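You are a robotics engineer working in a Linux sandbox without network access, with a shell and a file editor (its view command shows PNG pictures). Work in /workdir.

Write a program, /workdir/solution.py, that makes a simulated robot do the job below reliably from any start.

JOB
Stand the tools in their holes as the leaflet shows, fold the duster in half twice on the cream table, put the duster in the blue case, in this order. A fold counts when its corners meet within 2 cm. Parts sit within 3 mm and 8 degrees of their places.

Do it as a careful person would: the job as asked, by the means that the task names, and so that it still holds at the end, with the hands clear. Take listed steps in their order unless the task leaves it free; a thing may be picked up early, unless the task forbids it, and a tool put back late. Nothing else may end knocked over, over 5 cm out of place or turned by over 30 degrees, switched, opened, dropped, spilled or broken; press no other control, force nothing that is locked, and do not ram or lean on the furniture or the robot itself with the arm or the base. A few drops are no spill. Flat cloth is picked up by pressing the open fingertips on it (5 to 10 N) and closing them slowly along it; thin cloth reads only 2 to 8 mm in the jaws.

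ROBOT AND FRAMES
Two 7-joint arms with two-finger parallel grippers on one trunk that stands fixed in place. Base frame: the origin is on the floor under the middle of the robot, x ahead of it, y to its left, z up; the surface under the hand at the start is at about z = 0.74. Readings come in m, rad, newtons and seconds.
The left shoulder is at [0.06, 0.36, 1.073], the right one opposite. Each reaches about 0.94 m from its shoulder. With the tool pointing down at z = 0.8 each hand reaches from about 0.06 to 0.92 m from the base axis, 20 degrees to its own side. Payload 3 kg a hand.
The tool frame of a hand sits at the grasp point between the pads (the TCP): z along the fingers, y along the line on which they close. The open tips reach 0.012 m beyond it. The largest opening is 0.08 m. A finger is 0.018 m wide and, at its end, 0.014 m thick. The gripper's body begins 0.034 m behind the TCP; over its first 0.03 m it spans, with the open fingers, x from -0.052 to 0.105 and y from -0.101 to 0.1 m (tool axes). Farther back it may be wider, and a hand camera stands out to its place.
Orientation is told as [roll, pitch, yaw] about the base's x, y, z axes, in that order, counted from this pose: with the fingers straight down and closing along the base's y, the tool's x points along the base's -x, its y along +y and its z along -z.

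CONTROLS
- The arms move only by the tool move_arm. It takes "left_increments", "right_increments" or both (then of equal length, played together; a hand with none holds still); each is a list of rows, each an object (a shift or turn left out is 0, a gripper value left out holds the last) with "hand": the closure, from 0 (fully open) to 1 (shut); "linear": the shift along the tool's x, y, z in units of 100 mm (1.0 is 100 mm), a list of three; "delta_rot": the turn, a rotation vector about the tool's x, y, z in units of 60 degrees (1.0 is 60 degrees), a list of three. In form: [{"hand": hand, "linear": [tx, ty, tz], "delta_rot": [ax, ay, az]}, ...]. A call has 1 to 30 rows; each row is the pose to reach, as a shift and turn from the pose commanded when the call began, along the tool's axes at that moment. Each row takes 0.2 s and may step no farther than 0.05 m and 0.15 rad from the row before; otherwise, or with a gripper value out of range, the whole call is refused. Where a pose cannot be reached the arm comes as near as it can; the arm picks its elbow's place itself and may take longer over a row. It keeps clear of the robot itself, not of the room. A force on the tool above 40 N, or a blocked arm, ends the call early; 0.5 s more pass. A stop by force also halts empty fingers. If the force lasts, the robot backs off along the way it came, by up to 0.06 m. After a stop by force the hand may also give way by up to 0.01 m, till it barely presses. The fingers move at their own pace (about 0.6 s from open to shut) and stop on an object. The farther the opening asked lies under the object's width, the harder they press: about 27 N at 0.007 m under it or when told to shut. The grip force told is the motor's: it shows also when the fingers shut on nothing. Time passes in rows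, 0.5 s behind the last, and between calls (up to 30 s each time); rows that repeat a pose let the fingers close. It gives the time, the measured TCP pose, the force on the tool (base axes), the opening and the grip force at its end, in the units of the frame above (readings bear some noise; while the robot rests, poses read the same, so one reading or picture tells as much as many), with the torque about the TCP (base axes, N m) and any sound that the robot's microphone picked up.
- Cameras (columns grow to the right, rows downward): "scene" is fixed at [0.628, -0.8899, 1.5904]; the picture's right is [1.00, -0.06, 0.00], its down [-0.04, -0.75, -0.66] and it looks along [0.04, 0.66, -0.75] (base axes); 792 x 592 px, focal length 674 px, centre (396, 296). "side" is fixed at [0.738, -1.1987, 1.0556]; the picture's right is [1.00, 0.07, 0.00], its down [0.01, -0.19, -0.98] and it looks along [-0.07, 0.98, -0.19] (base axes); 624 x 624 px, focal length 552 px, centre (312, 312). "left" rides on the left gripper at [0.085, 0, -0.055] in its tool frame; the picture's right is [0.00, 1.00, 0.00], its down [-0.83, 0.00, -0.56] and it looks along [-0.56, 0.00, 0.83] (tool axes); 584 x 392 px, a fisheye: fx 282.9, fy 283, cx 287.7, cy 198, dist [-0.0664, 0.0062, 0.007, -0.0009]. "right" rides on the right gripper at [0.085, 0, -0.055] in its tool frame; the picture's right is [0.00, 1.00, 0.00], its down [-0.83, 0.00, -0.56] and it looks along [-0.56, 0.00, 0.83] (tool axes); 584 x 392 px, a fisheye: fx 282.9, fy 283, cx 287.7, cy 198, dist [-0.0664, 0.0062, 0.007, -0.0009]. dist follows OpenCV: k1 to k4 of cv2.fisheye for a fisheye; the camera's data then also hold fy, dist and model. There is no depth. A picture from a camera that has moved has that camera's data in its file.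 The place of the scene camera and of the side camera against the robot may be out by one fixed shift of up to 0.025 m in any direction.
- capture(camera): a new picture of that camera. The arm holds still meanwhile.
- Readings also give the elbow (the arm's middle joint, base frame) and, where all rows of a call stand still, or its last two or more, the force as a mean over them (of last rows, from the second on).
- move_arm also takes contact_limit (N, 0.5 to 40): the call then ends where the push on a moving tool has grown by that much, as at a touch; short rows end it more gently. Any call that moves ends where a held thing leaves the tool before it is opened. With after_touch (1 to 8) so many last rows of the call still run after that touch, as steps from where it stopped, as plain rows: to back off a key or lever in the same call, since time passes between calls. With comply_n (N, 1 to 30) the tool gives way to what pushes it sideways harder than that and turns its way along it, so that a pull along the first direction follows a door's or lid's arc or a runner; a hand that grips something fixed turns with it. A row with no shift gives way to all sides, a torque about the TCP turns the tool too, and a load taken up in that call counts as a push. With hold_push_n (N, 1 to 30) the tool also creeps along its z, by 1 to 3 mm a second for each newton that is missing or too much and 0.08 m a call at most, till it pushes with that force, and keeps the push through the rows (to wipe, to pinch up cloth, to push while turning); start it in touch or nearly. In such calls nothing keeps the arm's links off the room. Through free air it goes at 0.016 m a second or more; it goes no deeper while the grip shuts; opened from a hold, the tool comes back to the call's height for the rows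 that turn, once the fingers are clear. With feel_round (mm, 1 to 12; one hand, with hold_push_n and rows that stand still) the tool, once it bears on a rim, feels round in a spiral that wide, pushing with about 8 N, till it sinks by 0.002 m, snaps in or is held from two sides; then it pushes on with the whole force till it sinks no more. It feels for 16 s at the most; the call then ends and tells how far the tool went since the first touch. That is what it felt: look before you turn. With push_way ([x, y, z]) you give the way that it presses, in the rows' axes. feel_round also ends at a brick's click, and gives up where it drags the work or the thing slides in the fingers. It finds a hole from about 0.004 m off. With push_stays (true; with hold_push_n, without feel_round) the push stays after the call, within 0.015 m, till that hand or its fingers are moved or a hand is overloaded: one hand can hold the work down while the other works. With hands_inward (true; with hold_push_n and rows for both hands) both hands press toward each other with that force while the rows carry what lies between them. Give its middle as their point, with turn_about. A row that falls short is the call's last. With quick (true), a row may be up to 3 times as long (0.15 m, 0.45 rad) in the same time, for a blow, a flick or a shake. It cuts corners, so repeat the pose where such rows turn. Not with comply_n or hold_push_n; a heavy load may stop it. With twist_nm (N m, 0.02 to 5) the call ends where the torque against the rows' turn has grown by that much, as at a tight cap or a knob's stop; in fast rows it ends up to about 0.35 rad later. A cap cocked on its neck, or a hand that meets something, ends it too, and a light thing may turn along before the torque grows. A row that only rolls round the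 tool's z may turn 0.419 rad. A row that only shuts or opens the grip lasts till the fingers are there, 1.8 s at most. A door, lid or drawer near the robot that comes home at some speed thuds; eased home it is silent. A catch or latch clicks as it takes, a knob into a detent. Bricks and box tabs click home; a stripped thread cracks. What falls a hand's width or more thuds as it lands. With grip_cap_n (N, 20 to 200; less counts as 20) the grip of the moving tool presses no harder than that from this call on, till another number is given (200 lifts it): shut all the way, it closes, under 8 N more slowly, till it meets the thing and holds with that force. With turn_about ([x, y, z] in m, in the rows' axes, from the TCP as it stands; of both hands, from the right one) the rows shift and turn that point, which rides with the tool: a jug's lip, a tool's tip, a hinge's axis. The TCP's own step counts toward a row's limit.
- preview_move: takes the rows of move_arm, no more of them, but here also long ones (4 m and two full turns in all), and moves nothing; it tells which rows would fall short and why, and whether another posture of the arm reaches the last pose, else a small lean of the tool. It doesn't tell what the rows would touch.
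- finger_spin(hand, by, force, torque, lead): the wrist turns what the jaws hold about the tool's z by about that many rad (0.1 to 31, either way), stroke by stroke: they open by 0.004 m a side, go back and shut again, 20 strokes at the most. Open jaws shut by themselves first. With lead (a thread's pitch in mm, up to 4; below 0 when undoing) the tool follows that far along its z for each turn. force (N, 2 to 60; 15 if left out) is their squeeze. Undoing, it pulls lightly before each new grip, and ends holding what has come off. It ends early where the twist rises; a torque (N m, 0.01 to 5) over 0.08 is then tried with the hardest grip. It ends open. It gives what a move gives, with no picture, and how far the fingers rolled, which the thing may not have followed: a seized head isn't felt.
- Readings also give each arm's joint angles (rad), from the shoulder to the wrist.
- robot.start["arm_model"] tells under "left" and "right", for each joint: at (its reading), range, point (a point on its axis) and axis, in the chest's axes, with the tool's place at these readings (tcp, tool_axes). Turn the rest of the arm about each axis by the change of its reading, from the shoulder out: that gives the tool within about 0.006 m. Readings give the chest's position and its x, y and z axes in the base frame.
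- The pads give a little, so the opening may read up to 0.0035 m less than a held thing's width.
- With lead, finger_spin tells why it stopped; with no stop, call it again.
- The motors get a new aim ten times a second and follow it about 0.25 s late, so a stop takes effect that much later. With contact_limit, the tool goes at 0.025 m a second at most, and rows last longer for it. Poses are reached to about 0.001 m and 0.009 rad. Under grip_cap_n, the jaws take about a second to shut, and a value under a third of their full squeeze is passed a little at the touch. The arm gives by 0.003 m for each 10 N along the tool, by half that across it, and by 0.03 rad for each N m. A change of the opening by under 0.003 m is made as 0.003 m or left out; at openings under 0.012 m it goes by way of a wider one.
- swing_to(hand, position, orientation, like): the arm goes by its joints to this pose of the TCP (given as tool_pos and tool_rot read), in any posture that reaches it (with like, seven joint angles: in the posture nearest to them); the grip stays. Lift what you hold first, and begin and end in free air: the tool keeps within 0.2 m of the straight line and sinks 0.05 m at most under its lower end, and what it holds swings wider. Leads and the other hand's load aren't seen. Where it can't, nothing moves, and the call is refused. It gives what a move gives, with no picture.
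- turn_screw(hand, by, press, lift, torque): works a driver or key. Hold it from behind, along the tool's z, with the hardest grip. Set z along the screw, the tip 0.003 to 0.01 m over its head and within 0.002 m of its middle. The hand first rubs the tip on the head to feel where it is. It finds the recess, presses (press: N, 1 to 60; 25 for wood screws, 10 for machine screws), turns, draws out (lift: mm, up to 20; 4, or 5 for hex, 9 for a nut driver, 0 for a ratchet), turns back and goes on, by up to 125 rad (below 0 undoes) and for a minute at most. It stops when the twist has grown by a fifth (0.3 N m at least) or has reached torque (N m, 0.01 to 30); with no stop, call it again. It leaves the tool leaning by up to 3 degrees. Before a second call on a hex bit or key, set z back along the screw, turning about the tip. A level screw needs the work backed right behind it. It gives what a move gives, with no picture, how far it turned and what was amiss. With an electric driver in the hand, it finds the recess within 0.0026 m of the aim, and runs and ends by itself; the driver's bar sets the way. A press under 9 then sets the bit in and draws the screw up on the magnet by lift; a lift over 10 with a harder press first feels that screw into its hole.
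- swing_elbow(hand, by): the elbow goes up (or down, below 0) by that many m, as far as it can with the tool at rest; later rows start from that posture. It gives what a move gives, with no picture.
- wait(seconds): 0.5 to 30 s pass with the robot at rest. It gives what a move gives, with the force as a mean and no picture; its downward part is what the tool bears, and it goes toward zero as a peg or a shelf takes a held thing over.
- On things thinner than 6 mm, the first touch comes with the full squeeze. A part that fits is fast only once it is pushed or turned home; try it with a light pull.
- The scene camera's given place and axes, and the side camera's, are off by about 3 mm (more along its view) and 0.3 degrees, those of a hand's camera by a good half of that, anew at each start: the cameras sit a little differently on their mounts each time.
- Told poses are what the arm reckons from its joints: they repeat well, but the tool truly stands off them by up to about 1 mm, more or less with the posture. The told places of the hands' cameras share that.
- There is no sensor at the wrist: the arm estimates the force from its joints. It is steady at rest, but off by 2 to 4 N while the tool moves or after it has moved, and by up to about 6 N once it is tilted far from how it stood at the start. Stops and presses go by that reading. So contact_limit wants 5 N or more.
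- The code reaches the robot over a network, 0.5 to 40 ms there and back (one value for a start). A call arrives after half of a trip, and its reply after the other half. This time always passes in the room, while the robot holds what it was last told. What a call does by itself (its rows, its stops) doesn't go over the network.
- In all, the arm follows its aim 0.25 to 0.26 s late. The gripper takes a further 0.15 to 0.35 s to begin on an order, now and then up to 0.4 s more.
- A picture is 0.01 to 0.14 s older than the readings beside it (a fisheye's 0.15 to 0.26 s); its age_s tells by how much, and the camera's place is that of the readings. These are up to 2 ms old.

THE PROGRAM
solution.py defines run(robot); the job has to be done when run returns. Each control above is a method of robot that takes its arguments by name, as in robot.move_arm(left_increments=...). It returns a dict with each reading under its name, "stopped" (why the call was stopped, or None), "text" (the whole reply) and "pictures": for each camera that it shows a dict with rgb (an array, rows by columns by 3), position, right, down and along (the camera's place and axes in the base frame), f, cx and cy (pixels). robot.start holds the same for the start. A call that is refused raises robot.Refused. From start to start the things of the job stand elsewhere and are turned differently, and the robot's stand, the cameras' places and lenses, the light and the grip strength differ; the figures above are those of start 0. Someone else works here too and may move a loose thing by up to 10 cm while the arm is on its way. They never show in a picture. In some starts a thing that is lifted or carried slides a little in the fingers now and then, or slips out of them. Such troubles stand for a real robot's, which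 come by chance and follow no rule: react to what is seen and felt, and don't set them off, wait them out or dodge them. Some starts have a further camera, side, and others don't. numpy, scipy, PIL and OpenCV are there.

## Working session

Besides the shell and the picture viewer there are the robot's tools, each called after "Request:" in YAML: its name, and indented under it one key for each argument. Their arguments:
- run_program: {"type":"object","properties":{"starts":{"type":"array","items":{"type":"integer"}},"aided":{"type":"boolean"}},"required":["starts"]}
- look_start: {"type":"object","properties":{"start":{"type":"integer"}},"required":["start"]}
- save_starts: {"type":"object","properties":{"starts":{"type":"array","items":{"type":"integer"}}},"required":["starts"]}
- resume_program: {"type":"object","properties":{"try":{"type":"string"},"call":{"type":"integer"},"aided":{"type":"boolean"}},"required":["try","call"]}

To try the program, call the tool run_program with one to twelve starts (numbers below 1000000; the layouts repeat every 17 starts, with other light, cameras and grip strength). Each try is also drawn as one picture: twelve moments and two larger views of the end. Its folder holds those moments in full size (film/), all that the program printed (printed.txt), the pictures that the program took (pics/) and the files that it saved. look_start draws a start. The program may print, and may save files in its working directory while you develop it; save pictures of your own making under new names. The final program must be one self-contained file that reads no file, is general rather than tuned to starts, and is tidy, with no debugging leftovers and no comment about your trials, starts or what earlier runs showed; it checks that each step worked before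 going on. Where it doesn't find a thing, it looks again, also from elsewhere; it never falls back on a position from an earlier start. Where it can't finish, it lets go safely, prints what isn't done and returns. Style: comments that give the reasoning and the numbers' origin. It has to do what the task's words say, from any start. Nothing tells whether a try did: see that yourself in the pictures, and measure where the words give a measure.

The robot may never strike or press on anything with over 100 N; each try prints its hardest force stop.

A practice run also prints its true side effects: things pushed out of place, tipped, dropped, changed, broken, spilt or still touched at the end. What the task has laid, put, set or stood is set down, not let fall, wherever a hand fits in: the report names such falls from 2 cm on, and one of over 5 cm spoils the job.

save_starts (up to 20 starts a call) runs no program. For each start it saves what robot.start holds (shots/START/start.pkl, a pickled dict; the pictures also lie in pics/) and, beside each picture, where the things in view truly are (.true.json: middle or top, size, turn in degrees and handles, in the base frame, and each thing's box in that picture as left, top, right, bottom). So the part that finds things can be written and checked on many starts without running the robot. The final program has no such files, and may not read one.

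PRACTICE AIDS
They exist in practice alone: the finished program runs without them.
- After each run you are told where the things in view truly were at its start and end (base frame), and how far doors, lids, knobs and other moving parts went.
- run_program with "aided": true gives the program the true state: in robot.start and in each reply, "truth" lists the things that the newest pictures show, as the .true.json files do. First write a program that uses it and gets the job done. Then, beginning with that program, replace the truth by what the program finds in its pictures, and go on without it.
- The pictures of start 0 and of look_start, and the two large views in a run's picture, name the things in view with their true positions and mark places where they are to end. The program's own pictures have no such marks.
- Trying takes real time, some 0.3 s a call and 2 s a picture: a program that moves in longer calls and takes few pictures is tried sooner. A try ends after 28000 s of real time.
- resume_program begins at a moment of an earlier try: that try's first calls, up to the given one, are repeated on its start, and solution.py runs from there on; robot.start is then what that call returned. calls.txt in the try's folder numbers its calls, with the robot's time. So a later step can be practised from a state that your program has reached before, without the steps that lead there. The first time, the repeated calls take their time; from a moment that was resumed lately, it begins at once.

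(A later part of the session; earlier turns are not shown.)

```bash
cd /workdir; cat src/70_duster.py
```

```text
# ----------------------------------------------------------------------------
# Steps 2 and 3: the duster. Places are (u, v) in the table's frame, and so are yaws.
# ----------------------------------------------------------------------------

SIDE = 0.293                    # the duster's edge, measured in pictures of it lying flat
CLOTH_Z = TABLE_Z + 0.002       # the top of one layer
BITE = 0.012                    # a corner is pinched this far from its edges
OVERHANG = 0.018                # so much of the folded duster stands out stiffly over the table's end
SCOOP_GAP = 0.003               # between the table's end and a fingertip that rises beside it
CELL = 0.002
V = {}  #DEV
CASE_ASIDE = (0.455, 0.15)      # where the case waits, between the folding place and the shirt


def across(direction):
    return np.array([-direction[1], direction[0]])


def lean_apart(spacing):
    """The wrists need 0.26 m between them, and stand 0.3 m behind the TCPs."""
    return float(np.degrees(max(0.26 - spacing, 0) / 0.6)) * 1.8


class Outline:
    """The duster as one picture shows it, laid on a grid of the table."""

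    def __init__(self, view, table, z=CLOTH_Z, up_to_v=WALL_V):
        places = table.grid((-0.1, 0.72), (-0.1, up_to_v), CELL, z)
        self.view, self.places, self.cells = view, places, table.uv(places)
        yellow = ndimage.binary_opening(view.read(view.colour('yellow'), places) > 0.5, iterations=2)
        # Seen at a slant, its sheen pales it to the hue of wood; there is none of that in the folding place.
        u, v = np.moveaxis(self.cells, -1, 0)
        blueness, wooden = view.read(view.features[1], places), view.read(view.features[0], places) > 0.32
        mask = ndimage.binary_propagation(largest_patch(yellow), mask=(
            (blueness < -0.33) & (view.read(view.clear, places) > 0.5) & (u > 0) & (u < 0.33) & (v > 0) & (v < 0.27)))
        self.mask = ndimage.binary_fill_holes(ndimage.binary_dilation(mask, iterations=3, mask=(blueness < -0.4) & ~wooden))
        self.points = self.cells[self.mask]
        self.area = len(self.points) * CELL ** 2
        if self.area < 0.004:       # the oiler shows as less than half of this, the tightest heap as more
            raise Setback('the duster is not in the picture')
        border = max(cv2.findContours(self.mask.astype(np.uint8), cv2.RETR_LIST, cv2.CHAIN_APPROX_NONE)[0], key=len)
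        self.border = border[:, 0, 1], border[:, 0, 0]
        self.rim = self.cells[self.border]

    def tip(self, direction):
        reach = self.points @ unit(direction)
        return self.points[reach > reach.max() - CELL].mean(0)

    def inward(self, tip):
        """The line that halves the cloth's angle at a tip."""
        near = self.points[np.linalg.norm(self.points - tip, axis=1) < 0.035]
        return unit(near.mean(0) - tip)

    def depth(self):
        """For each point of the duster, its distance from the rim."""
        return ndimage.distance_transform_edt(self.mask)[self.mask] * CELL

    def bluntness(self):
        """For each point of the rim, the cloth's share of its surroundings: 0.25 at a square corner."""
        disc = cv2.getStructuringElement(cv2.MORPH_ELLIPSE, (31, 31)).astype(np.float32)
        return cv2.filter2D(self.mask.astype(np.float32), -1, disc / disc.sum())[self.border]

    def corner(self, tip):
        """Where the hems meet at that tip; None unless it lies flat and square."""
        distance = np.linalg.norm(self.rim - tip, axis=1)
        near = self.rim[(distance > 0.012) & (distance < 0.06)]
        side = (near - tip) @ across(self.inward(tip)) > 0
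        if min(side.sum(), (~side).sum()) < 12:
            return None
        hems = near[side], near[~side]
        normals = np.array([np.linalg.svd(hem - hem.mean(0))[2][1] for hem in hems])
        if abs(normals[0] @ normals[1]) > 0.35:     # 20 degrees off square
            return None
        meet = np.linalg.solve(normals, [n @ hem.mean(0) for n, hem in zip(normals, hems)])
        # Blur rounds a flat corner off by up to 6 mm. The rim's cells lie half a cell inside.
        return meet - 0.7 * CELL * self.inward(tip) if span(meet, tip) < 0.011 else None

    def edges(self, sideways=False):
        """Pairs of rim points to lift the duster by, the best first. After a draw the front tip is a
        true corner, and the straight rim that runs from it a hem. The rim at the back, where the
        hands were, would only give the same lay again."""
        blunt = self.bluntness()
        sharpest = np.flatnonzero((blunt == ndimage.minimum_filter1d(blunt, 15, mode='wrap')) & (blunt < 0.38))
        picks = np.union1d(sharpest, np.arange(0, len(self.rim), 7))
        front = self.rim[:, 1].min()
        bonus = np.isin(picks, sharpest) * np.interp(self.rim[picks, 1] - front, (0.02, 0.12), (0.07, 0.02))
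        pairs = []
        for i, j in itertools.permutations(range(len(picks)), 2):
            a, b = self.rim[picks[i]], self.rim[picks[j]]
            # Nearer than 0.185 m the wrists would meet, or 0.22 m with one hand behind
            # the other; aslant the other way the arms would cross.
            slant = azimuth(b - a)
            if np.interp(slant, (-80, -50), (0.22, 0.185)) < span(a, b) < SIDE + 0.02 and -100 < slant < 45:
                beside = (self.rim - a) @ across(unit(b - a))
                side = 1 if beside.max() < -beside.min() else -1
                outward = side * across(unit(b - a))
                worth = (0.5 * span(a, b) + bonus[i] + bonus[j] - 2 * min((side * beside).max(), 0.04)
                         - 0.15 * max(outward[1], 0) - 0.03 * outward[1] - 0.001 * max(slant - 15, 0)
                         + 0.3 * sideways * (abs(outward[0]) > 0.9))
                pairs.append((worth, a, b, outward))
        return [pair[1:] for pair in sorted(pairs, key=lambda pair: -pair[0])]

    def rim_at(self, place, outward):
        """The duster's outermost point in the lane that a finger sweeps through the place."""
        offsets = self.points - place
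        lane = offsets[(abs(offsets @ across(outward)) < 0.005) & (abs(offsets @ outward) < 0.06)]
        return place + outward * (lane @ outward).max() if len(lane) else place

    def front_corner(self, way):
        """Of the duster lying square with the table: its front corner towards +u (way 1) or -u (-1)."""
        near = self.points[np.linalg.norm(self.points - self.tip((way, -1)), axis=1) < 0.04]
        return np.array([way * np.percentile(way * near[:, 0], 97), np.percentile(near[:, 1], 3)]) + (way * CELL / 2, -CELL / 2)

    def front_hem(self):
        """Its two front corners, if a whole hem lies flat between them; else None."""
        near, far = (self.corner(self.tip((way, -1))) for way in (-1, 1))
        return (near, far) if near is not None and far is not None and abs(span(near, far) - SIDE) < 0.014 else None

    def measures(self, along_u, along_v):
        """Whether it is a rectangle of that size. Two layers that are 0.02 m out of
        step are 0.01 m wider than they should be, and their thickness adds 0.005 m."""
        sides = self.box()[1]
        over = sides - (along_u, along_v)
        return bool(self.area > 0.88 * sides.prod() and over.min() > -0.008 and over.max() < 0.02)

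    def box(self):
        """Middle, sides (along u, along v) and yaw of the smallest rectangle round the duster."""
        middle, sides, angle = cv2.minAreaRect(self.rim.astype(np.float32))
        return np.array(middle), np.array(sides if abs(wrap(angle, 0, 180)) < 45 else sides[::-1]) + CELL, wrap(angle, 0, 90)


def layer_corners(view, frame, way, z):
    """In a close view of a folded corner near the frame's origin, pointing the way (+-1, +-1): the
    top layer's corner and the outermost reach of all layers, in that frame. A hem shows as a sharp
    line, and the top layer's corner is the innermost place from which two such lines set out."""
    inward = np.meshgrid(*[np.arange(-0.015, 0.066, 0.0005)] * 2, indexing='ij')
    places = frame.point(-way[0] * inward[0], -way[1] * inward[1], z)
    shade = view.read(np.log(view.rgb.sum(-1) + 12), places)
    cloth = view.read(view.features[1], places) < -0.35
    near = cloth & (inward[0] < 0.035) & (inward[1] < 0.035)
    if near.sum() < 400:
        raise Setback('the folded corner is not in the picture')
    fits = []
    for axis, flip in ((0, lambda image: image), (1, np.transpose)):
        rise = abs(ndimage.gaussian_filter(flip(shade), 1.3, order=(1, 0)))
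        sharp = ndimage.maximum_filter1d(rise - ndimage.median_filter(rise, size=(21, 1)), 3, axis=0)
        rim = ndimage.maximum_filter1d(flip(cloth) & ~np.roll(flip(cloth), 1, 0), 5, axis=0)
        # A flat hem rises by 0.02 or more a cell; the weave and the grain stay under three medians.
        line = np.maximum(np.clip(sharp / max(0.016, 5 * np.median(rise[flip(cloth)])), 0, 1), rim).astype(np.float32)
        best = 0
        for slope in np.tan(np.radians(np.arange(-30, 31, 5))):
            halves = np.zeros((2, 101, 101), np.float32)
            for half, along in zip(halves, (np.arange(3, 23), np.arange(23, 43))):
                half[np.round(50 + slope * along).astype(int), 50 + along] = 1 / len(along)
            best = np.maximum(best, np.minimum(*(cv2.filter2D(line, -1, half) for half in halves)))
        fits.append(flip(best))
    both = np.minimum(*fits) * ndimage.binary_dilation(cloth, iterations=3) * (np.maximum(*inward) < 0.04)
    good = both >= min(0.75, 0.9 * both.max())
    # Along a hem the fit fades slowly, so of each patch of good fits only the best place counts.
    patches, count = ndimage.label(good)
    peaks = ndimage.maximum_position(sum(fits) - 5 * sum(inward), patches, range(1, count + 1))
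    top = max(peaks, key=lambda peak: sum(peak))
    return (-np.array(way) * [inward[0][top], inward[1][top]],
            -np.array(way) * [np.percentile(side[near], 0.5) for side in inward])


class DusterStep:
    def __init__(self, bench):
        self.bench, self.table = bench, bench.table
        self.left, self.right = bench.left, bench.right
        self.home = Case(*bench.case.centre[:2], bench.case.yaw)
        self.tried = []     # places where the hand came up empty
        self.last_area = 0  # of the duster before the last round of spreading

    # -- looking and taking hold

    def axes(self, yaw, lean=0.0, roll=0.0):
        return pose(self.table.yaw + yaw, lean, roll)

    def yaw_of(self, arm):
        return wrap(split(arm.R)[1] - self.table.yaw)

    def look(self, u, v, z=1.08, height=CLOTH_Z):
        view = self.bench.look(self.table.point(u, v - 0.04, z), self.table.yaw + 90)
        if z > 1.05:
            self.right.unwind()
        outline = Outline(view, self.table, height)
        self.dev('look area %.2f' % (outline.area / SIDE ** 2))  #DEV
        return outline

    def find(self, u, v):
        """Looks where the duster should be, then all over the table, and again from over its middle."""
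        for place in ((u, v), (0.15, 0.2), (0.45, 0.2), (0.15, 0.45)):
            try:
                outline = self.look(*place, 1.12)
            except Setback:
                continue
            middle = outline.points.mean(0)
            return outline if span(middle, place) < 0.12 else self.look(*np.clip(middle, 0.05, (0.55, 0.4)), 1.12)
        raise Setback('the duster was not found')

    def dev(self, *a):  #DEV
        T = TRUTH.get('duster'); C = T and np.c_[self.table.uv(T['own_corners']), np.array(T['own_corners'])[:, 2] - TABLE_Z]  #DEV
        log('[%.0f p%d]' % (self.right.time, dev_note.n), *a, T and np.round(C * 1000).astype(int).tolist(), 'w %.4f %.4f' % (self.left.width, self.right.width), 'elb %.2f %.2f' % (self.left.elbow[2], self.right.elbow[2]))  #DEV

    def off_walls(self, places):
        """By how much places are too near the case for the open fingers (0.045 m), or the table's edges."""
        case = self.bench.case
        xy = abs(Table(case.centre, case.yaw).uv(self.table.point(*places.T))) - CASE_HALF
        return np.maximum(0.05 - abs(xy.max(1)), 0) + np.maximum(0.03 - places.min(1), 0)

    def bare(self, places):
        """Whether fingertips may be set down there: on the table, and clear of the block and the case."""
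        u, v = np.transpose(places)
        return (u > 0.003) & (v > 0.003) & (v < 0.285) & (u < self.table.uv(self.bench.case.centre)[0] - CASE_HALF[0] - 0.015)

    def untried(self, places):
        return np.all([np.linalg.norm(places - place, axis=1) > 0.025 for place in self.tried + [(9, 9)]], axis=0)

    def plan_touch(self, arm, place, yaws, opening, lean=0):
        """The hand's pose with its open fingertips on the table at the place, for the best of the
        yaws; it leans more than asked only to reach. None if there is no room or reach."""
        bench, best = self.bench, (-np.inf, None)
        for (rank, yaw), more in itertools.product(enumerate(yaws), (0, 10, -10, 20, -20, 30)):
            R = self.axes(yaw, lean + more)
            p = self.table.point(*place) - TIP * R[:, 2]
            if arm.yaw_free(split(R)[1], p) and arm.reaches(p, R) and arm.reaches(p + 0.05 * UP, R):
                room = min(hand_clearance(p, R, opening, bench.case.standing()), bench.room(p, R), 0.015)
                worth = 1e4 * room - 5 * rank - abs(more)
                if room > 0.003 and worth > best[0] and abs(lean + more) <= 30:
                    best = worth, (p, R)
        return best[1]

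    def hover(self, arm, touch, opening):
        if touch is None:
            raise Setback(f'the {arm.side} hand cannot get at the duster')
        p, R = touch
        self.bench.travel(arm, at(p, TABLE_Z + 0.06), R, opening)
        arm.raise_elbow()
        arm.go(to(at(p, TABLE_Z + 0.04), R, rows=2))    # the fingertips are still over the rim's height

    def holds(self, arm):
        return 0.0008 < arm.width < 0.016       # a pinch of one layer reads 0.002, a handful up to 0.012

    def check_held(self, *arms):
        for arm in arms:
            if not self.holds(arm):
                raise Setback(f'the {arm.side} hand does not hold the duster')

    def grab(self, outline):
        """A handful from the middle of a heap. At the back the fingers close along
        the wooden block's length, so that they cannot take that as well."""
        arm, places = self.right, outline.points
        place = places[(outline.depth() - 2 * self.off_walls(places) + self.untried(places)).argmax()]
        self.tried.append(place)
        yaws = (90, 75, 105, 270) if place[1] > 0.26 else (90, 60, 120, 30, 150, 0, 180)
        self.hover(arm, self.plan_touch(arm, place, yaws, 0.064), 0.064)
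        arm.attempt(to(at(arm.p, TABLE_Z + 0.018), rows=5), contact_limit=6)
        arm.attempt(to(opening=0.0), to(), to())
        self.dev('grab', place, arm.p[2])  #DEV
        self.check_held(arm)

    def pinch(self, arm, outline, touch, inward, opening, firm=0.0013):
< truncated lines 266-387 >
... = [self.plan_touch(arm, place, [azimuth(way * along)], opening, lean_apart(span(*places)))
                       for arm, place, way in zip((self.left, self.right), places, (1, -1))]
            if all(touches):
                break
        else:
            return False
        log('edge', a, b, whole, '%.3f' % span(a, b), 'stuck' * stuck)  #DEV
        self.step_aside(self.right)
        for arm, place, touch in zip((self.left, self.right), places, touches):
            try:
                self.pinch(arm, outline, touch, -outward, opening)
            except Setback:
                self.tried.append(place)
                raise
        return True

    def spread(self, outline):
        """One round of spreading. Both hands hang the duster before the table's front edge and draw
        it onto the top: the edge smooths out the lower corners, which would land tucked under."""
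        if not self.take_edge(outline):
            return self.pull_out(outline)
        spacing, u = span(self.left.p, self.right.p) - 0.004, 0.165
        self.carry(spacing, (u, 0.15, 0.93, 0), (u, 0.09, 1.06, 0))
        # Where the robot stands close to the table, its own shoulder may cut this part short.
        self.carry(spacing, (u, 0.04, 1.06, -40), (u, -0.04, 1.05, -50), (u, -0.04, 0.92, -50), step=0.03,
                   must_arrive=False)
        self.carry(spacing, (u, 0.04, 0.88, -35), (u, 0.13, 0.83, 0), (u, 0.29, 0.78, 5), step=0.022)
        self.let_go(self.left, self.right)
        self.step_aside(self.left)
        self.tried = []

    # -- folding

    def take_middle(self, outline):
        """If the duster lies flat, both hands pinch the middles of its side hems, with both
        fingertips on the cloth. At a smaller opening than this they slide without raising a fold."""
        hem, opening = outline.front_hem(), 0.05
        if hem is None or outline.area < 0.85 * SIDE ** 2:
            return False
        along = unit(hem[1] - hem[0])
        back, plans = across(along), []
        for arm, corner, way in zip((self.left, self.right), hem, (1, -1)):
            middle = corner + SIDE / 2 * back
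            rim = outline.rim_at(middle, -way * along)
            place = rim + way * BITE * along
            touch = self.plan_touch(arm, place, [azimuth(way * along)], opening)
            if not (touch and span(rim, middle) < 0.015 and self.bare([place - 0.05 * back, place + 0.05 * back]).all()):
                return False
            plans.append((arm, touch, way * along))
        self.step_aside(self.right)
        for arm, touch, inward in plans:
            self.pinch(arm, outline, touch, inward, opening, firm=0.002)
        return True

    def fold_once(self):
        """Hanging from its middle line the duster folds itself, and no corner needs to be handled.
        It is drawn onto the table as a strip along u that stands out over the table's end."""
        spacing = span(self.left.p, self.right.p) + 0.003    # a slack crease would sag into a bow
        u = SIDE / 2 - OVERHANG
        self.carry(spacing, (u, 0.16, 0.85, 0), (u, 0.09, 0.93, 0), step=0.025)
        self.carry(spacing, (u, 0.04, 0.93, -40), (u, -0.04, 0.92, -50), (u, -0.04, 0.84, -50), step=0.03,
                   must_arrive=False)
        self.carry(spacing, (u, 0.04, 0.82, -35), (u, 0.13, 0.80, 0), (u, 0.205, 0.785, 0), step=0.02)
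        self.carry(spacing, (u, 0.22, 0.768, 0), step=0.01)
        self.let_go(self.left, self.right)
        self.step_aside(self.left)

    def tips_at(self, u, v, z, roll, opening=None, rows=1, yaw=90):
        """A goal for the right hand's fingertips; they close in the plane of the second fold."""
        R = self.axes(yaw, 0, roll * np.sign(yaw))
        return to(self.table.point(u, v, z) - TIP * R[:, 2], R, opening, rows)

    def scoop(self, outline, v, yaw):
        """Takes all layers where they stand out over the table's end; a pinch from above would get
        only the upper one. The lower finger rises beside the table and lifts them, then stays there
        while the upper one comes down: closing from both sides would push the layers out of step."""
        arm = self.right
        outside = min(outline.rim_at(np.array([0.0, v]), np.array([-1.0, 0.0]))[0] - 0.014, -0.032)

        def lower_tip(u, z, roll, opening, rows=1):
            half = opening / 2 * heading(-roll)
            return self.tips_at(u + half[0], v, z + half[1], roll, opening, rows, yaw)

        self.bench.travel(arm, *lower_tip(outside, 0.78, -35, MAX_OPENING)[:3])
        # The flatter the better, but where the robot stands close to the table its own base is in the way.
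        for roll in (-65, -58, -50, -42, -35):
            if arm.attempt(lower_tip(outside, 0.712, roll, MAX_OPENING), step=0.02):
                break
        arm.go(lower_tip(-SCOOP_GAP, 0.712, roll, MAX_OPENING, rows=3), lower_tip(-SCOOP_GAP, 0.745, roll, MAX_OPENING, rows=4),
               *(lower_tip(-SCOOP_GAP, 0.745, roll, w) for w in np.arange(0.072, 0.012, -0.008)),
               lower_tip(-SCOOP_GAP, 0.745, roll, 0.016, rows=2), lower_tip(-SCOOP_GAP, 0.745, roll, 0.0, rows=3), to())
        self.bench.view(arm); self.dev('scoop', '%.3f %.3f' % (v, outside), roll, arm.force)  #DEV
        self.check_held(arm)

    def fold_again(self, outline):
        """Lays the end that stands out on the far one. The new crease is to stand out in its turn,
        so the strip is first pulled that far. The hand stays low and rolls forward early, so that
        the corners beside it droop the way they are to lie."""
        arm, tips = self.right, self.tips_at
        u, v = outline.front_corner(-1)
        grip, bite = 0.058, -u - SCOOP_GAP      # nearer to the corners, the other wing would flop over
        v += grip
        if not 0.006 < bite < 0.03:
            raise Setback('the strip does not stand out as it should')
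        self.scoop(outline, v, 90)
        arm.go(tips(-0.012, v, 0.775, -25), step=0.015)
        pull = -0.156 + bite
        for _ in range(3):
            arm.go(tips(pull, v, 0.80, 15), tips(-0.04, v, 0.81, 15), tips(0.015, v, 0.825, 15), step=0.015)
            end, side = Outline(self.bench.view(arm), self.table, CLOTH_Z + 0.002).front_corner(1)
            self.dev('far end', '%.3f %.3f %.3f %.3f' % (end, side, pull, bite))  #DEV
            too_far = end - (SIDE / 2 - OVERHANG + 0.004)
            if too_far > 0.03:
                raise Setback('the lower layer has stayed behind')
            if too_far < 0.004:
                break
            pull -= too_far
        self.check_held(arm)
        u, v = end - bite + V.get('land', 0.001), side + grip - 0.002
        arm.go(tips(u - 0.045, v, 0.805, 35), tips(u + 0.002, v, 0.78, 35), tips(u, v, 0.76, 28, rows=5),
               tips(u, v, 0.76, 25, 0.024, rows=4), tips(u + 0.024, v, 0.758, 22, rows=4),
               tips(u + 0.028, v, 0.775, 15), step=0.01)
        self.bench.view(arm); result(self, 'landed')  #DEV
        # A light stroke towards the corners, just over the four layers, lays them down.
        arm.attempt(tips(end - 0.07, side + 0.022, 0.78, 0, 0.0), tips(end - 0.06, side + 0.017, 0.751, 0),
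                    tips(end + 0.015, side + 0.01, 0.75, 0), step=0.008)
        arm.go(to(arm.p + 0.03 * UP, rows=2), to(at(arm.p, 0.87), opening=MAX_OPENING), step=0.025)

    # -- checking the corners

    def layers(self, outline, way, z):
        """Looks closely at the corner that points that way: the place of the top layer's
        corner, and the step from there to the outermost of the layers under it."""
        arm, table = self.right, self.table
        frame = Table(table.point(*outline.tip(way)), table.yaw + outline.box()[2])
        for height, yaw in itertools.product((0.88, 0.90, 0.92, 0.94), (90, 45, 0)):
            R = self.axes(yaw, -18)
            p = at(frame.corner, height) - R @ HAND_CAMERA
            if arm.yaw_free(table.yaw + yaw, p) and hand_clearance(p, R, MAX_OPENING, self.bench.case.standing()) > 0.012:
                break
        view = self.bench.look(at(frame.corner, height), table.yaw + yaw)
        top, outer = (table.uv(frame.point(*corner)) for corner in layer_corners(view, frame, way, z))
        result(self, 'close%s' % ('S' if z < 0.748 else 'T' if z < 0.754 else 'C'), None, 'est %s' % np.round(1000 * (outer - top)))  #DEV
        return top, outer - top

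    def stroke(self, start, shift):
        """The shut fingertips draw the upper half over the lower one."""
        arm = self.right
        self.hover(arm, self.plan_touch(arm, start, (90, 60, 120, 30, 0), 0.0), 0.0)
        floor = FLOOR_Z if start[0] > 0.3 else TABLE_Z
        goal = self.table.point(*(start + shift)) - self.table.point(*start)
        V['n'] = V.get('n', 0) + 1; kind = (V['n'] + int(self.bench.case.centre[0] * 1e5)) % 3  #DEV
        if kind == 0:
            arm.attempt(to(at(arm.p, floor + TIP + 0.007), rows=8), contact_limit=6)
            z = arm.p[2] - floor - TIP  #DEV
            arm.attempt(to(arm.p + goal, rows=8), to())
        else:
            arm.attempt(to(at(arm.p, floor + TIP + 0.007), rows=8), contact_limit=6)
            arm.attempt(to(rows=3), to(arm.p + goal, rows=8), to(), hold_push_n=(2, 5)[kind - 1], push_way=(arm.R.T @ -UP).tolist())
            z = arm.p[2] - floor - TIP  #DEV
        log('stroke', kind, start, shift, 'z %.4f' % z, arm.force)  #DEV
        arm.go(to(arm.p + 0.004 * UP, rows=2), to(arm.p + 0.03 * UP, rows=2), to(at(arm.p, TRAVEL_Z - 0.03), opening=MAX_OPENING))

    def square_up(self, outline, way, z):
        """By how much the layers of the twice folded duster are out of step, after up to two strokes."""
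        for strokes_left in (2, 1, 0):
            top, step = self.layers(outline, way, z)
            if np.linalg.norm(step) < 0.009 or not strokes_left:
                return np.linalg.norm(step)
            self.stroke(top - 0.035 * np.array(way), step - 0.003 * unit(step))

    # -- putting it into the case

    def put_away(self, outline):
        """Takes all four layers at the middle of the crease and tows the duster, lying flat, round and
        over the case's wall; lifted by one point it would collapse."""
        arm, table, case = self.right, self.table, self.bench.case
        v = np.median(outline.points[outline.points[:, 0] < 0.03, 1])
        self.scoop(outline, v, -90)
        arm.go(self.tips_at(-0.01, v, 0.77, -30, yaw=-90), step=0.01)
        # The duster turns about a point 0.09 m behind the grip, which is steered onto the case's middle line.
        inside = Table(case.point(0, INSIDE_Y), case.yaw)
        pivot, course, goals = inside.uv(arm.p + 0.09 * table.U), 180 + wrap(table.yaw - case.yaw), []
        while pivot[0] + 0.09 < 0.05 or course > 45:
            steer = np.clip(azimuth((0.08, -pivot[1])) - course, -7, 7)
            course += steer
            pivot += heading(course)[:2] * (0.004 if abs(steer) == 7 or pivot[0] > -0.05 else 0.008)
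            x, y = pivot + 0.09 * heading(course)[:2]
            z = np.interp(x, (-0.2, -0.13, -0.03, 0.052), (0.775, 0.805, 0.805, 0.768))
            goals.append(to(inside.point(x, y, z), pose(case.yaw + course + 90, 0, 15)))
        arm.go(*goals)
        self.check_held(arm)
        arm.attempt(to(opening=0.024, rows=4), to(arm.p + 0.01 * inside.U + 0.015 * UP, rows=2),
                    to(at(arm.p + 0.01 * inside.U, TRAVEL_Z), opening=MAX_OPENING))

    # -- the two steps as a whole

    def recover(self):
        """After a setback: what is still held is laid down on the table, and both hands are cleared."""
        arms = self.right, self.left
        holder = next((arm for arm in arms if self.holds(arm) and arm.p[2] > TABLE_Z + 0.03), None)
        for arm in arms:
            if arm is not holder:
                arm.attempt(to(opening=MAX_OPENING, rows=4))
        for arm in arms:
            try:
                if arm is holder:
                    self.step_aside(arm.other)
                    self.lay_out(arm)
                self.step_aside(arm)
            except Setback as setback:
                log('SETBACK2', setback)  #DEV
                # Over the table the duster may be let go anywhere; before it, the hand first comes back.
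                u, v = self.table.uv(arm.p)
                arm.attempt(to(self.table.point(max(u, 0.1), max(v, 0.1), arm.p[2] + 0.02)))
                arm.attempt(to(opening=MAX_OPENING, rows=4))
                arm.rise()

    def expect(self, condition, complaint):
        if not condition:
            raise Setback(complaint)

    def fold_and_store(self, outline, leeway):
        """From the duster held flat by both hands to the duster in the case. Corners may be 0.02 m apart;
        each stage may add a few mm, so the earlier ones are held to less."""
        self.fold_once()
        mark(self.bench, 'fold1', self.home)  #DEV
        outline = self.look(0.13, 0.16, 1.02)
        result(self, 'fold1', outline)  #DEV
        self.expect(outline.measures(SIDE, SIDE / 2), 'the first fold is not a plain strip')
        for way in ((1, -1), (-1, -1)):
            step = self.layers(outline, way, CLOTH_Z + 0.002)[1]
            self.expect(np.linalg.norm(step) < 0.012 + leeway, 'the corners of the first fold do not meet')
        self.fold_again(outline)
        mark(self.bench, 'fold2', self.home)  #DEV
        outline = self.look(0.07, 0.16, 0.98, TABLE_Z + 0.008)
        result(self, 'fold2', outline)  #DEV
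        self.expect(outline.measures(SIDE / 2, SIDE / 2), 'the second fold is not a plain square')
        self.expect(self.square_up(outline, (1, -1), TABLE_Z + 0.011) < 0.013 + leeway, 'the corners of the second fold do not meet')
        self.put_away(outline)
        mark(self.bench, 'case', self.home)  #DEV
        middle = self.table.uv(self.bench.case.point(0, INSIDE_Y))
        outline = self.look(*middle, 1.0, FLOOR_Z + 0.008)
        result(self, 'case', outline)  #DEV
        self.expect(outline.measures(SIDE / 2, SIDE / 2) and span(outline.box()[0], middle) < 0.03, 'the duster does not lie square in the case')
        self.expect(self.square_up(outline, (-1, 1), FLOOR_Z + 0.012) < 0.015 + leeway / 2, 'the corners have parted in the case')

    def run(self):
        """A fold that is not good is shaken out and made anew: spreading works from any lay."""
        folds = 0
        for _ in range(60):
            if self.right.time > V.get('until', 9999): break  #DEV
            try:
                log('ROUND %.0f' % self.right.time)  #DEV
                outline = self.find(0.17, 0.19)
                if self.take_middle(outline):
                    folds += 1
                    return self.fold_and_store(outline, min(0.0007 * (folds - 1), 0.004))
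                self.spread(outline)
            except Setback as setback:
                log('SETBACK', setback)  #DEV
                self.recover()
        raise Setback('no fold came out with its corners together')
```

```bash
cd /workdir; sed -n 262,392p src/70_duster.py
```

```text
        self.dev('grab', place, arm.p[2])  #DEV
        self.check_held(arm)

    def pinch(self, arm, outline, touch, inward, opening, firm=0.0013):
        """Sets the open fingertips down and closes them slowly. On cloth they press with 7 N, as the
        task says. Astride a corner they slide on the bare table, where they judder from 4 N on.
        If the cloth was only pushed along, they try again a little farther in."""
        self.hover(arm, touch, opening)
        p, R = touch
        for _ in range(3):
            for limit in (6, 9):    # the force reading may jump by 6 N as the arm sets off
                arm.attempt(to(at(p, TABLE_Z + 0.005), R, rows=12), contact_limit=limit)
                if arm.p[2] < TABLE_Z + 0.03:
                    break
            z0 = arm.p[2]  #DEV
            fingertips = [self.table.uv(p + way * (opening / 2 + 0.006) * R[:, 1]) for way in (-1, 1)]
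            on_cloth = any(np.linalg.norm(outline.points - tip, axis=1).min() < 0.005 for tip in fingertips)
            for force in (7 if on_cloth else 2, 2, 1):
                closing = [to(opening=w) for w in np.arange(arm.width - 0.004, 0.011, -0.004)]
                if arm.attempt(to(), *closing, to(opening=0.0, rows=3),
                               hold_push_n=force, push_way=(arm.R.T @ -UP).tolist()):
                    break
            self.dev('pinch', arm.side, self.table.uv(p + TIP * R[:, 2]), 'yaw %.0f' % self.yaw_of(arm), 'touch %.4f' % z0, on_cloth, force)  #DEV
            if arm.width > firm:
                break
            p = p + 0.005 * heading(self.table.yaw + azimuth(inward)) * (firm < 0.0015)
            opening = min(opening + 0.008 * (firm > 0.0015), MAX_OPENING)
            arm.go(to(arm.p + 0.003 * UP, opening=0.015, rows=3), to(arm.p + 0.025 * UP, rows=2),
                   to(at(p, arm.p[2] + 0.025), R, opening, rows=3))
        arm.go(to(arm.p + 0.003 * UP))      # left pressing, it would trip the other arm's force stop
        self.check_held(arm)

    def let_go(self, *arms):
        together({arm: [to(opening=max(0.04, arm.width), rows=4), to(arm.p + 0.03 * UP, rows=2),
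                        to(at(arm.p, max(arm.p[2] + 0.04, TRAVEL_Z - 0.03)), opening=MAX_OPENING)] for arm in arms})

    def move(self, arm, *stations, step=0.045):
        """One hand through stations (u, v, z, yaw), leaning as its reach asks for."""
        goals = [to(self.table.point(u, v, z), self.axes(yaw)) for u, v, z, yaw in stations]
        arm.go(*(to(p, arm.leant(p, R)) for p, R, _ in arm.plan(goals, step)), step=step + 0.001)

    def step_aside(self, arm):
        """Out of the other arm's way and its pictures."""
        u, v, z, yaw = (0.5, -0.03, 1.0, 110) if arm is self.right else (-0.17, 0.42, 1.1, -30)
        p = self.table.point(u, v, z)
        self.bench.travel(arm, p, arm.leant(p, self.axes(yaw)))
        arm.unwind()

    def carry(self, spacing, *stations, step=0.045, must_arrive=True):
        """Both hands, spacing apart along u and cameras outside, through stations (u of their middle,
        v, z, roll). Before the table only the left one rolls: its palm would meet the right shoulder."""
        goals, lean = {self.left: [], self.right: []}, max(lean_apart(spacing), 5)
        for u, v, z, roll in stations:
            goals[self.left].append(to(self.table.point(u - spacing / 2, v, z), self.axes(0, lean + 5, roll)))
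            goals[self.right].append(to(self.table.point(u + spacing / 2, v, z), self.axes(180, lean - 5, -max(roll, 0))))
        arrived = together(goals, step)
        log('Q', stations[-1], self.left.joints.round(1), self.right.joints.round(1), 'w %.4f %.4f' % (self.left.width, self.right.width))  #DEV
        self.check_held(self.left, self.right)
        if must_arrive and not arrived:
            raise Setback('the hands did not get where they should')

    # -- making room

    def make_room(self):
        """The heap goes to the back, and the case to where the heap lay, with its strip at the back."""
        arm = self.right
        for _ in range(6):
            outline = self.find(0.36, 0.2)
            if np.mean((outline.points[:, 0] > 0.29) & (outline.points[:, 1] < 0.36)) < 0.03 \
                    and np.mean(outline.points[:, 1] < 0.3) < 0.03:
                return slide_case(self.bench, Case(*self.table.point(*CASE_ASIDE)[:2], self.table.yaw))
            try:
                self.grab(outline)
                self.move(arm, (*self.table.uv(arm.p), 1.17, 70), (0.11, 0.49, 1.15, 80))
                arm.wait(1)
                self.move(arm, (0.11, 0.49, 0.95, 80), (0.13, 0.46, 0.79, 80), step=0.025)
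            except Setback as setback:
                log('SETBACK', setback)  #DEV
            self.let_go(arm)
        raise Setback('the duster could not be moved out of the way')

    # -- spreading

    def pull_out(self, outline):
        """One hand lets a heap hang and draws it out along u, long enough for two hands. It takes
        the sharpest tip that has bare table round it, else a handful."""
        arm, rim = self.right, outline.rim
        worth = (np.linalg.norm(rim - outline.points.mean(0), axis=1) - outline.bluntness()
                 - 10 * self.off_walls(rim) - (rim[:, 1] > 0.26) - ~self.untried(rim))
        if worth.max() > -0.4:
            tip = rim[worth.argmax()]
            inward = outline.inward(tip)
            self.tried.append(tip)
            yaws = azimuth(inward) + np.array([0, 180, 20, 200, -20, 160])
            self.pinch(arm, outline, self.plan_touch(arm, tip + BITE * inward, yaws, 0.06), inward, 0.06)
        else:
            self.grab(outline)
        self.lay_out(arm)

    def lay_out(self, arm):
        yaw, start, end = (90, 0.12, 0.30) if arm is self.right else (0, 0.2, 0.04)
        self.move(arm, (*self.table.uv(arm.p), max(arm.p[2], 1.1), self.yaw_of(arm)), (start, 0.15, 1.15, yaw))
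        self.check_held(arm)
        self.move(arm, (start, 0.15, 0.93, yaw), (end, 0.15, 0.79, yaw), step=0.035)
        self.let_go(arm)
        self.tried = []

    def take_edge(self, outline):
        """Both hands pinch the best edge near its ends, across it, with one fingertip on the cloth:
        this takes only the top layer. False if no edge will do."""
        # A flap along one side stays in the jaws round after round; lifted by a side edge, it falls open.
        stuck = 0.65 * SIDE ** 2 < outline.area < min(self.last_area + 0.05 * SIDE ** 2, 0.9 * SIDE ** 2)
        stuck = stuck and not outline.front_hem()
        self.last_area = 0 if stuck else outline.area
        opening, gather = 0.044, 0.03       # so much cloth buckles up between the fingers
        for a, b, outward in outline.edges(stuck):
            corners = outline.corner(a), outline.corner(b)
            whole = all(c is not None for c in corners) and abs(span(*corners) - SIDE) < 0.014
            a, b = corners if whole else (a, b)
            along, bite = unit(b - a), BITE if whole else BITE + 0.004      # a heap's tips are round
            places = np.array([outline.rim_at(place, outward) + (opening / 2 - gather) * outward
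                               for place in (a + bite * along, b - bite * along)])
            fingertips = np.vstack([places + reach * outward for reach in (-opening / 2 - 0.01, opening / 2 - 0.005)])
            if not (self.bare(fingertips).all() and self.untried(places).all()):
                continue
            touches = [self.plan_touch(arm, place, [azimuth(way * along)], opening, lean_apart(span(*places)))
                       for arm, place, way in zip((self.left, self.right), places, (1, -1))]
            if all(touches):
                break
        else:
            return False
```

```bash
cd /workdir; cat src/10_motion.py src/40_bench.py
```

```text
import pickle  #DEV
import itertools

import cv2
import numpy as np
from scipy import ndimage, optimize
from scipy.spatial.transform import Rotation

_log = open('log.txt', 'w')  #DEV
np.set_printoptions(precision=4, suppress=True, linewidth=200)  #DEV
def log(*a): _log.write(' '.join(str(x) for x in a) + '\n'); _log.flush()  #DEV

# ----------------------------------------------------------------------------
# Geometry. Lengths are in m, angles in degrees, points in the base frame.
# ----------------------------------------------------------------------------

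UP = np.array([0.0, 0.0, 1.0])
TABLE_Z = 0.74                                  # from the task
TOOL_DOWN = np.diag([-1.0, 1.0, -1.0])          # the tool's axes at [0, 0, 0]
SHOULDER = {'left': np.array([0.06, 0.36, 1.073]),
            'right': np.array([0.06, -0.36, 1.073])}
HAND_CAMERA = np.array([0.085, 0.0, -0.055])    # in the tool frame
MAX_OPENING = 0.08
TIP = 0.012                                     # fingertips beyond the TCP


class Setback(Exception):
    """A step did not work; the caller looks again and repeats it."""


def unit(v):
    v = np.asarray(v, float)
    return v / max(np.linalg.norm(v), 1e-12)


def at(p, z):
    """The point over or under p at height z."""
    return np.array([p[0], p[1], z])


def level(v):
    return at(v, 0.0)


def span(a, b):
    """Distance seen from above."""
    return float(np.hypot(a[0] - b[0], a[1] - b[1]))


def heading(angle):
    return np.array([np.cos(np.radians(angle)), np.sin(np.radians(angle)), 0.0])


def azimuth(v):
    return float(np.degrees(np.arctan2(v[1], v[0])))


def wrap(angle, about=0.0, period=360.0):
    return (angle - about + period / 2) % period - period / 2 + about


def turn(axis, angle):
    return Rotation.from_rotvec(np.asarray(axis, float) * np.radians(angle)).as_matrix()


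def angle_between(A, B):
    return float(np.degrees(Rotation.from_matrix(A.T @ B).magnitude()))


def pose(yaw, lean=0.0, roll=0.0):
    """Fingers down with the camera looking towards yaw; then leant so that they point
    that way (about the line on which they close), and rolled so that they point to the left."""
    return turn(heading(yaw), roll) @ turn(heading(yaw - 90), lean) @ turn(UP, yaw) @ TOOL_DOWN


def split(R):
    """The inverse of pose: the lean as a rotation vector in degrees, and the yaw."""
    axis = np.cross(-UP, R[:, 2])
    lean = np.degrees(np.arctan2(np.linalg.norm(axis), -R[2, 2]))
    upright = turn(unit(axis), -lean) @ R
    return unit(axis) * lean, azimuth(-upright[:, 0])


# ----------------------------------------------------------------------------
# Moving the arms
# ----------------------------------------------------------------------------

class Arm:
    """One arm. Moves are planned from the measured pose, so that what a stop or
    a push has left between the commanded and the true pose does not add up."""

    def __init__(self, robot, side):
        self.robot, self.side, self.shoulder = robot, side, SHOULDER[side]
        self.mirror = 1 if side == 'right' else -1      # the left arm is the right one's mirror image
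        self.other = None

    def read(self, reply):
        side = self.side
        self.p = np.array(reply[side + '_tool_pos'])
        self.R = Rotation.from_euler('xyz', reply[side + '_tool_rot']).as_matrix() @ TOOL_DOWN
        self.width = reply[side + '_width']
        self.force = np.array(reply[side + '_ft_force'])
        self.joints = np.array(reply[side + '_joint angles'])
        self.stopped = reply['stopped']
        self.text = reply['text']
        self.time = reply['time']  #DEV
        self.elbow = np.array(reply[side + '_elbow'])  #DEV

    def note(self, reply):
        self.read(reply)
        self.other.read(reply)

    def bearing(self, p):
        return azimuth(np.asarray(p) - self.shoulder)

    def wrist_turn(self, yaw, p):
        """The yaw against the arm's own direction. By arm_model the last joint
        allows -119 to 209 degrees of it; the angle is wrapped in the gap."""
        return wrap(self.mirror * (yaw - self.bearing(p)), 45.0)

    def yaw_free(self, yaw, p):
        return -100.0 <= self.wrist_turn(yaw, p) <= 190.0

    def stretch(self, p, R):
        """The wrist's distance from the shoulder. By arm_model the wrist lies 0.207 m
        behind the TCP and 0.088 m beside it, and the elbow allows 0.212 to 0.719 m."""
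        d = np.asarray(p) - 0.207 * R[:, 2] - self.shoulder
        along = d @ R[:, 2]
        return np.hypot(along, np.linalg.norm(d - along * R[:, 2]) - 0.088)

    def reaches(self, p, R):
        return 0.23 < self.stretch(p, R) < 0.704      # with some reserve at both ends

    def leant(self, p, R):
        """R, leant away from the shoulder or towards it as little as it takes to reach p."""
        axis = np.cross(heading(self.bearing(p)), UP) * (1 if self.stretch(p, R) > 0.5 else -1)
        for lean in range(61):
            if self.reaches(p, turn(axis, lean) @ R):
                break
        return turn(axis, lean) @ R

    def leg(self, start, goal, step, count=1):
        """Rows (place, axes, opening) from one pose to the next. Lean and yaw are
        blended apart, so the wrist never turns through the gap in its range."""
        (p0, R0), (p1, R1, opening) = start[:2], goal
        p1 = p0 if p1 is None else np.asarray(p1, float)
        R1 = R0 if R1 is None else R1
        (lean0, yaw0), (lean1, yaw1) = split(R0), split(R1)
        spin = wrap(yaw1 - yaw0)
        if abs(spin) > 20:
            spin = (self.mirror * (self.wrist_turn(yaw1, p1) - self.wrist_turn(yaw0, p0))
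                    + wrap(self.bearing(p1) - self.bearing(p0)))
        # A row may turn by 8.6 degrees and shift by 0.05 m at most.
        count = max(count, int(np.ceil(np.linalg.norm(p1 - p0) / step)),
                    int(np.ceil((abs(spin) + np.linalg.norm(lean1 - lean0)) / 8.0)))
        rows = []
        for s in np.arange(1, count + 1) / count:
            lean = Rotation.from_rotvec(lean0 + s * (lean1 - lean0), degrees=True).as_matrix()
            rows.append((p0 + s * (p1 - p0), lean @ pose(yaw0 + s * spin), opening))
        return rows

    def plan(self, goals, step):
        rows = [(self.p, self.R)]
        for goal in goals:
            rows += self.leg(rows[-1], goal[:3], step, goal[3])
        return rows[1:]

    def increments(self, rows, start):
        p0, R0 = start[:2]
        out = []
        for p, R, opening in rows:
            row = {'linear': (R0.T @ (p - p0) / 0.1).tolist(),
                   'delta_rot': (Rotation.from_matrix(R0.T @ R).as_rotvec(degrees=True) / 60).tolist()}
            if opening is not None:
                row['hand'] = float(np.clip(1 - opening / MAX_OPENING, 0, 1))
            out.append(row)
        return out

    def go(self, *goals, step=0.045, **options):
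        """Through the goals in turn (see to); a Setback unless the last is reached."""
        if not play({self: self.plan(goals, step)}, **options):
            raise Setback(f'the {self.side} arm did not get where it should')

    def attempt(self, *goals, step=0.045, **options):
        """The same for moves that may end at a touch: True if they ran through."""
        return play({self: self.plan(goals, step)}, **options)

    def swing(self, p, R):
        """By the joints, into the plain posture with the elbow up."""
        like = [np.radians(self.mirror * self.bearing(p)), 0.3, 0, 2.2, 0, 0.7,
                -np.radians(self.wrist_turn(split(R)[1], p))]
        angles = Rotation.from_matrix(R @ TOOL_DOWN).as_euler('xyz')
        try:
            self.note(self.robot.swing_to(hand=self.side, position=[float(x) for x in p],
                                          orientation=[float(x) for x in angles],
                                          like=[float(x) for x in like]))
        except self.robot.Refused as refusal:
            raise Setback(f'the {self.side} arm cannot swing: {refusal}')
        log(f'[{self.time:.0f}] swing', self.side, self.p, self.joints, self.stopped)  #DEV

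    def rise(self, z=0.95):
        """Straight up, as far as the arm gets in a few tries."""
        for _ in range(4):
            if self.p[2] > z - 0.02 or self.attempt(to(at(self.p, z)), step=0.025):
                break

    def unwind(self):
        """The arm picks its posture row by row, and over many moves it may wind itself up."""
        if abs(self.joints[2]) > 0.7 or abs(self.joints[4]) > 0.7:
            self.swing(self.p, self.R)

    def raise_elbow(self):
        """The arm picks its elbow's place itself and lets it sag to the side over time."""
        try:
            self.note(self.robot.swing_elbow(hand=self.side, by=0.3))
        except self.robot.Refused:
            pass    # it is as high as it gets

    def wait(self, seconds):
        self.note(self.robot.wait(seconds=seconds))

    def picture(self):
        """A hand camera's picture is up to 0.26 s old, so the arm settles first."""
        self.wait(0.5)
        reply = self.robot.capture(camera=self.side)
        dev_note(self, reply)  #DEV
        return reply['pictures'][self.side]


def to(p=None, R=None, opening=None, rows=1):
    """A goal: place, axes and opening (None keeps each), in at least so many rows."""
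    return p, R, opening, rows


def play(plans, **options):
    """Sends rows of one or both arms, 30 to a call. True if all were reached."""
    arms = list(plans)
    count = len(plans[arms[0]])
    starts = {arm: (arm.p, arm.R) for arm in arms}
    for first in range(0, count, 30):
        parts = {arm: plans[arm][first:first + 30] for arm in arms}
        rows = {arm.side + '_increments': arm.increments(parts[arm], starts[arm]) for arm in arms}
        try:
            arms[0].note(arms[0].robot.move_arm(**rows, **options))
        except arms[0].robot.Refused as refusal:
            raise Setback(f'a move was refused: {refusal}')
        starts = {arm: parts[arm][-1] for arm in arms}
        for arm in arms:
            off = np.linalg.norm(arm.p - starts[arm][0])
            short = off > 0.012 or angle_between(arm.R, starts[arm][1]) > 6
            if (short and not options) or (arm.stopped and 'contact_limit' not in options): log(f'[{arm.time:.0f}] !', arm.side, 'p', arm.p, 'off', arm.p - starts[arm][0], 'ang %.1f' % angle_between(arm.R, starts[arm][1]), 'q', arm.joints, 'F', arm.force, ' '.join(l for l in arm.text.split('\n') if 'short' in l)[:200] if not arm.stopped else arm.stopped[:160])  #DEV
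            if arm.stopped or (short and 'hold_push_n' not in options):
                return False
    return True


def together(goals, step=0.045, **options):
    """Both arms through their goals, leg by leg in step. True if all were reached."""
    plans = {arm: [(arm.p, arm.R)] for arm in goals}
    for legs in zip(*goals.values()):
        legs = dict(zip(goals, legs))
        count = max(len(arm.leg(plans[arm][-1], g[:3], step, g[3])) for arm, g in legs.items())
        for arm, g in legs.items():
            plans[arm] += arm.leg(plans[arm][-1], g[:3], step, count)
    return play({arm: rows[1:] for arm, rows in plans.items()}, **options)


TRUTH = {}  #DEV
def dev_note(arm, reply):  #DEV
    T = {t['name']: t for t in reply.get('truth', [])}; TRUTH.update(T)  #DEV
    dev_note.n = getattr(dev_note, 'n', 0) + 1  #DEV
    pickle.dump((reply['pictures'][arm.side], T, arm.p, arm.R), open('p%03d.pkl' % dev_note.n, 'wb'))  #DEV
dev_note.n = 0  #DEV


# ----------------------------------------------------------------------------
# The workplace: both arms and what is known of the table and the case
# ----------------------------------------------------------------------------

TRAVEL_Z = 0.90     # with the TCP here, an empty hand clears the tallest tool (top at 0.83)
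WALL_V = 0.635      # the table is this deep and stands against the wall
# The box that the task gives for the hand is mostly air. Its parts as pictures show them, in
# the tool frame, as (lowest x, highest x, half width, z at which each begins): the palm, its
# thicker back, a small box behind it and the camera.
HAND_PARTS = ((-0.025, 0.025, 0.101, -0.034), (-0.034, 0.034, 0.101, -0.058),
              (-0.054, 0.0, 0.035, -0.04), (0.0, 0.104, 0.02, -0.036))
HULL = np.vstack([[(x, y, z) for *xs, half, front in HAND_PARTS for x in np.linspace(*xs, 3)
                   for y in np.linspace(-half, half, 7) for z in (front, -0.07, -0.10)],
                  *(0.06 * ring(12) - back * UP for back in (0.15, 0.2, 0.25))])     # the wrist


class Bench:
    def __init__(self, robot):
        self.robot = robot
        self.left, self.right = Arm(robot, 'left'), Arm(robot, 'right')
        self.left.other, self.right.other = self.right, self.left
        self.left.note(robot.start)
        self.mount = {'left': np.zeros(6), 'right': np.zeros(6)}
        self.tint = {'left': None, 'right': None}
        self.table = self.case = self.leaflet = None

    def view(self, arm):
        picture = arm.picture()
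        view = View(picture, arm.width, self.mount[arm.side], self.tint[arm.side])
        self.tint[arm.side] = view.tint
        return view

    def room(self, p, R):
        """The hand's distance from the tall things: the leaflet and the wall."""
        if self.leaflet is None:
            return 1.0
        points = p + HULL @ R.T
        return min(self.leaflet.distance(points).min(), WALL_V - self.table.uv(points)[:, 1].max())

    def travel(self, arm, p, R, opening=None, over=TRAVEL_Z):
        """Up, across and down, so that the hand passes over everything on the table.
        If it would brush the leaflet or the wall, it does its turning further in front."""
        z = max(over, min(arm.p[2], p[2]))
        up = [to(at(arm.p, z))] if arm.p[2] < z - 0.01 else []
        down = [to(at(p, z), R, opening)] if p[2] < z - 0.01 else []
        routes = [up + down + [to(p, R, opening)]]
        if self.leaflet is not None:
            front = self.table.point(0.12, 0.25, z)
            routes.append(up + [to(front), to(front, R)] + down + [to(p, R, opening)])
        routes = [[to(q, arm.leant(q, S), w) for q, S, w in arm.plan(goals, 0.045)] for goals in routes]
        try:
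            arm.go(*max(routes, key=lambda goals: min(0.005, *(self.room(*goal[:2]) for goal in goals))), step=0.046)
        except Setback:
            # The arm picks its elbow's place itself and may have wound itself up. A swing may sink by 0.05 m.
            if arm.stopped:
                raise
            arm.rise()
            if arm.p[2] < 0.85:
                raise
            arm.swing(at(p, z + 0.05), R)
            arm.go(to(p, R, opening))

    def look(self, camera, yaw, lean=-18.0):
        """A view with the right hand's camera at the given place. At a lean of -18 it
        looks nearly straight down, with the fingers out of the picture's middle."""
        arm, R = self.right, pose(yaw, lean)
        for _ in range(3):
            R = arm.leant(camera - R @ HAND_CAMERA, pose(yaw, lean))
        self.travel(arm, camera - R @ HAND_CAMERA, R)
        return self.view(arm)

    def park_left(self):
        """In front of its own shoulder, out of the other arm's way and its pictures."""
        arm = self.left
        arm.go(to(at(arm.p, max(arm.p[2], 1.0))), to(arm.shoulder + [0.36, -0.06, 0.06], pose(-10)))

    def survey(self):
        """Finds the table's corner from high over the space that both arms reach."""
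        self.park_left()
        for camera in ([0.44, -0.22, 1.25], [0.50, -0.10, 1.20], [0.40, -0.34, 1.30]):
            self.tint['right'] = None
            view = self.look(np.array(camera), 45)
            rough = find_table(view)
            self.table = rough and fit_table([view], rough)
            if self.table:
                return view
        raise Setback('the table was not found')

    def find_case(self, view=None):
        """Looks for the case all over the table, then measures it from over its middle."""
        table = self.table
        for u, v in ((0.25, 0.10), (0.40, 0.05), (0.10, 0.05)):
            view = view or self.look(table.point(u, v, 1.2), table.yaw + 90)
            case, score = find_case(view, table.grid((-0.1, 0.8), (-0.1, 0.7), 0.004), np.arange(0, 360, 4))
            log('case', case.centre, case.yaw, score)  #DEV
            if score > 0.5 and self.measure_case(case):
                return
            view = None
        raise Setback('the blue case was not found')

    def measure_case(self, case):
        yaw = self.right.bearing(case.centre) + 20
        case, contrast = fit_case(self.look(at(case.centre, 1.02), yaw), case)
        log('case fit', case.centre, '%.1f %.2f' % (case.yaw, contrast), TRUTH.get('blue case', {}).get('centre'), TRUTH.get('blue case', {}).get('yaw'))  #DEV
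        if contrast > 0.55:
            self.case = case
        return contrast > 0.55

    def calibrate(self):
        """The holes leave 1 mm of play, less than the camera's mounting error; seen
        with the hand turned three ways they give that error."""
        arm, sightings = self.right, []
        middle = self.case.holes().mean(0)
        yaws = sorted((self.case.yaw + 90 * k for k in range(4)), key=lambda a: arm.wrist_turn(a, middle))
        for yaw in [a for a in yaws if arm.yaw_free(a, middle)][:3]:
            view = self.look(at(middle, 0.95), yaw)
            holes = find_holes(view, self.case, list(range(len(TOOLS))))
            if len(holes) >= 4:
                sightings.append((view, holes))
        if len(sightings) < 3:
            raise Setback('the holes of the case did not show')
        self.mount['right'], self.case = calibrate(sightings, self.case)
```

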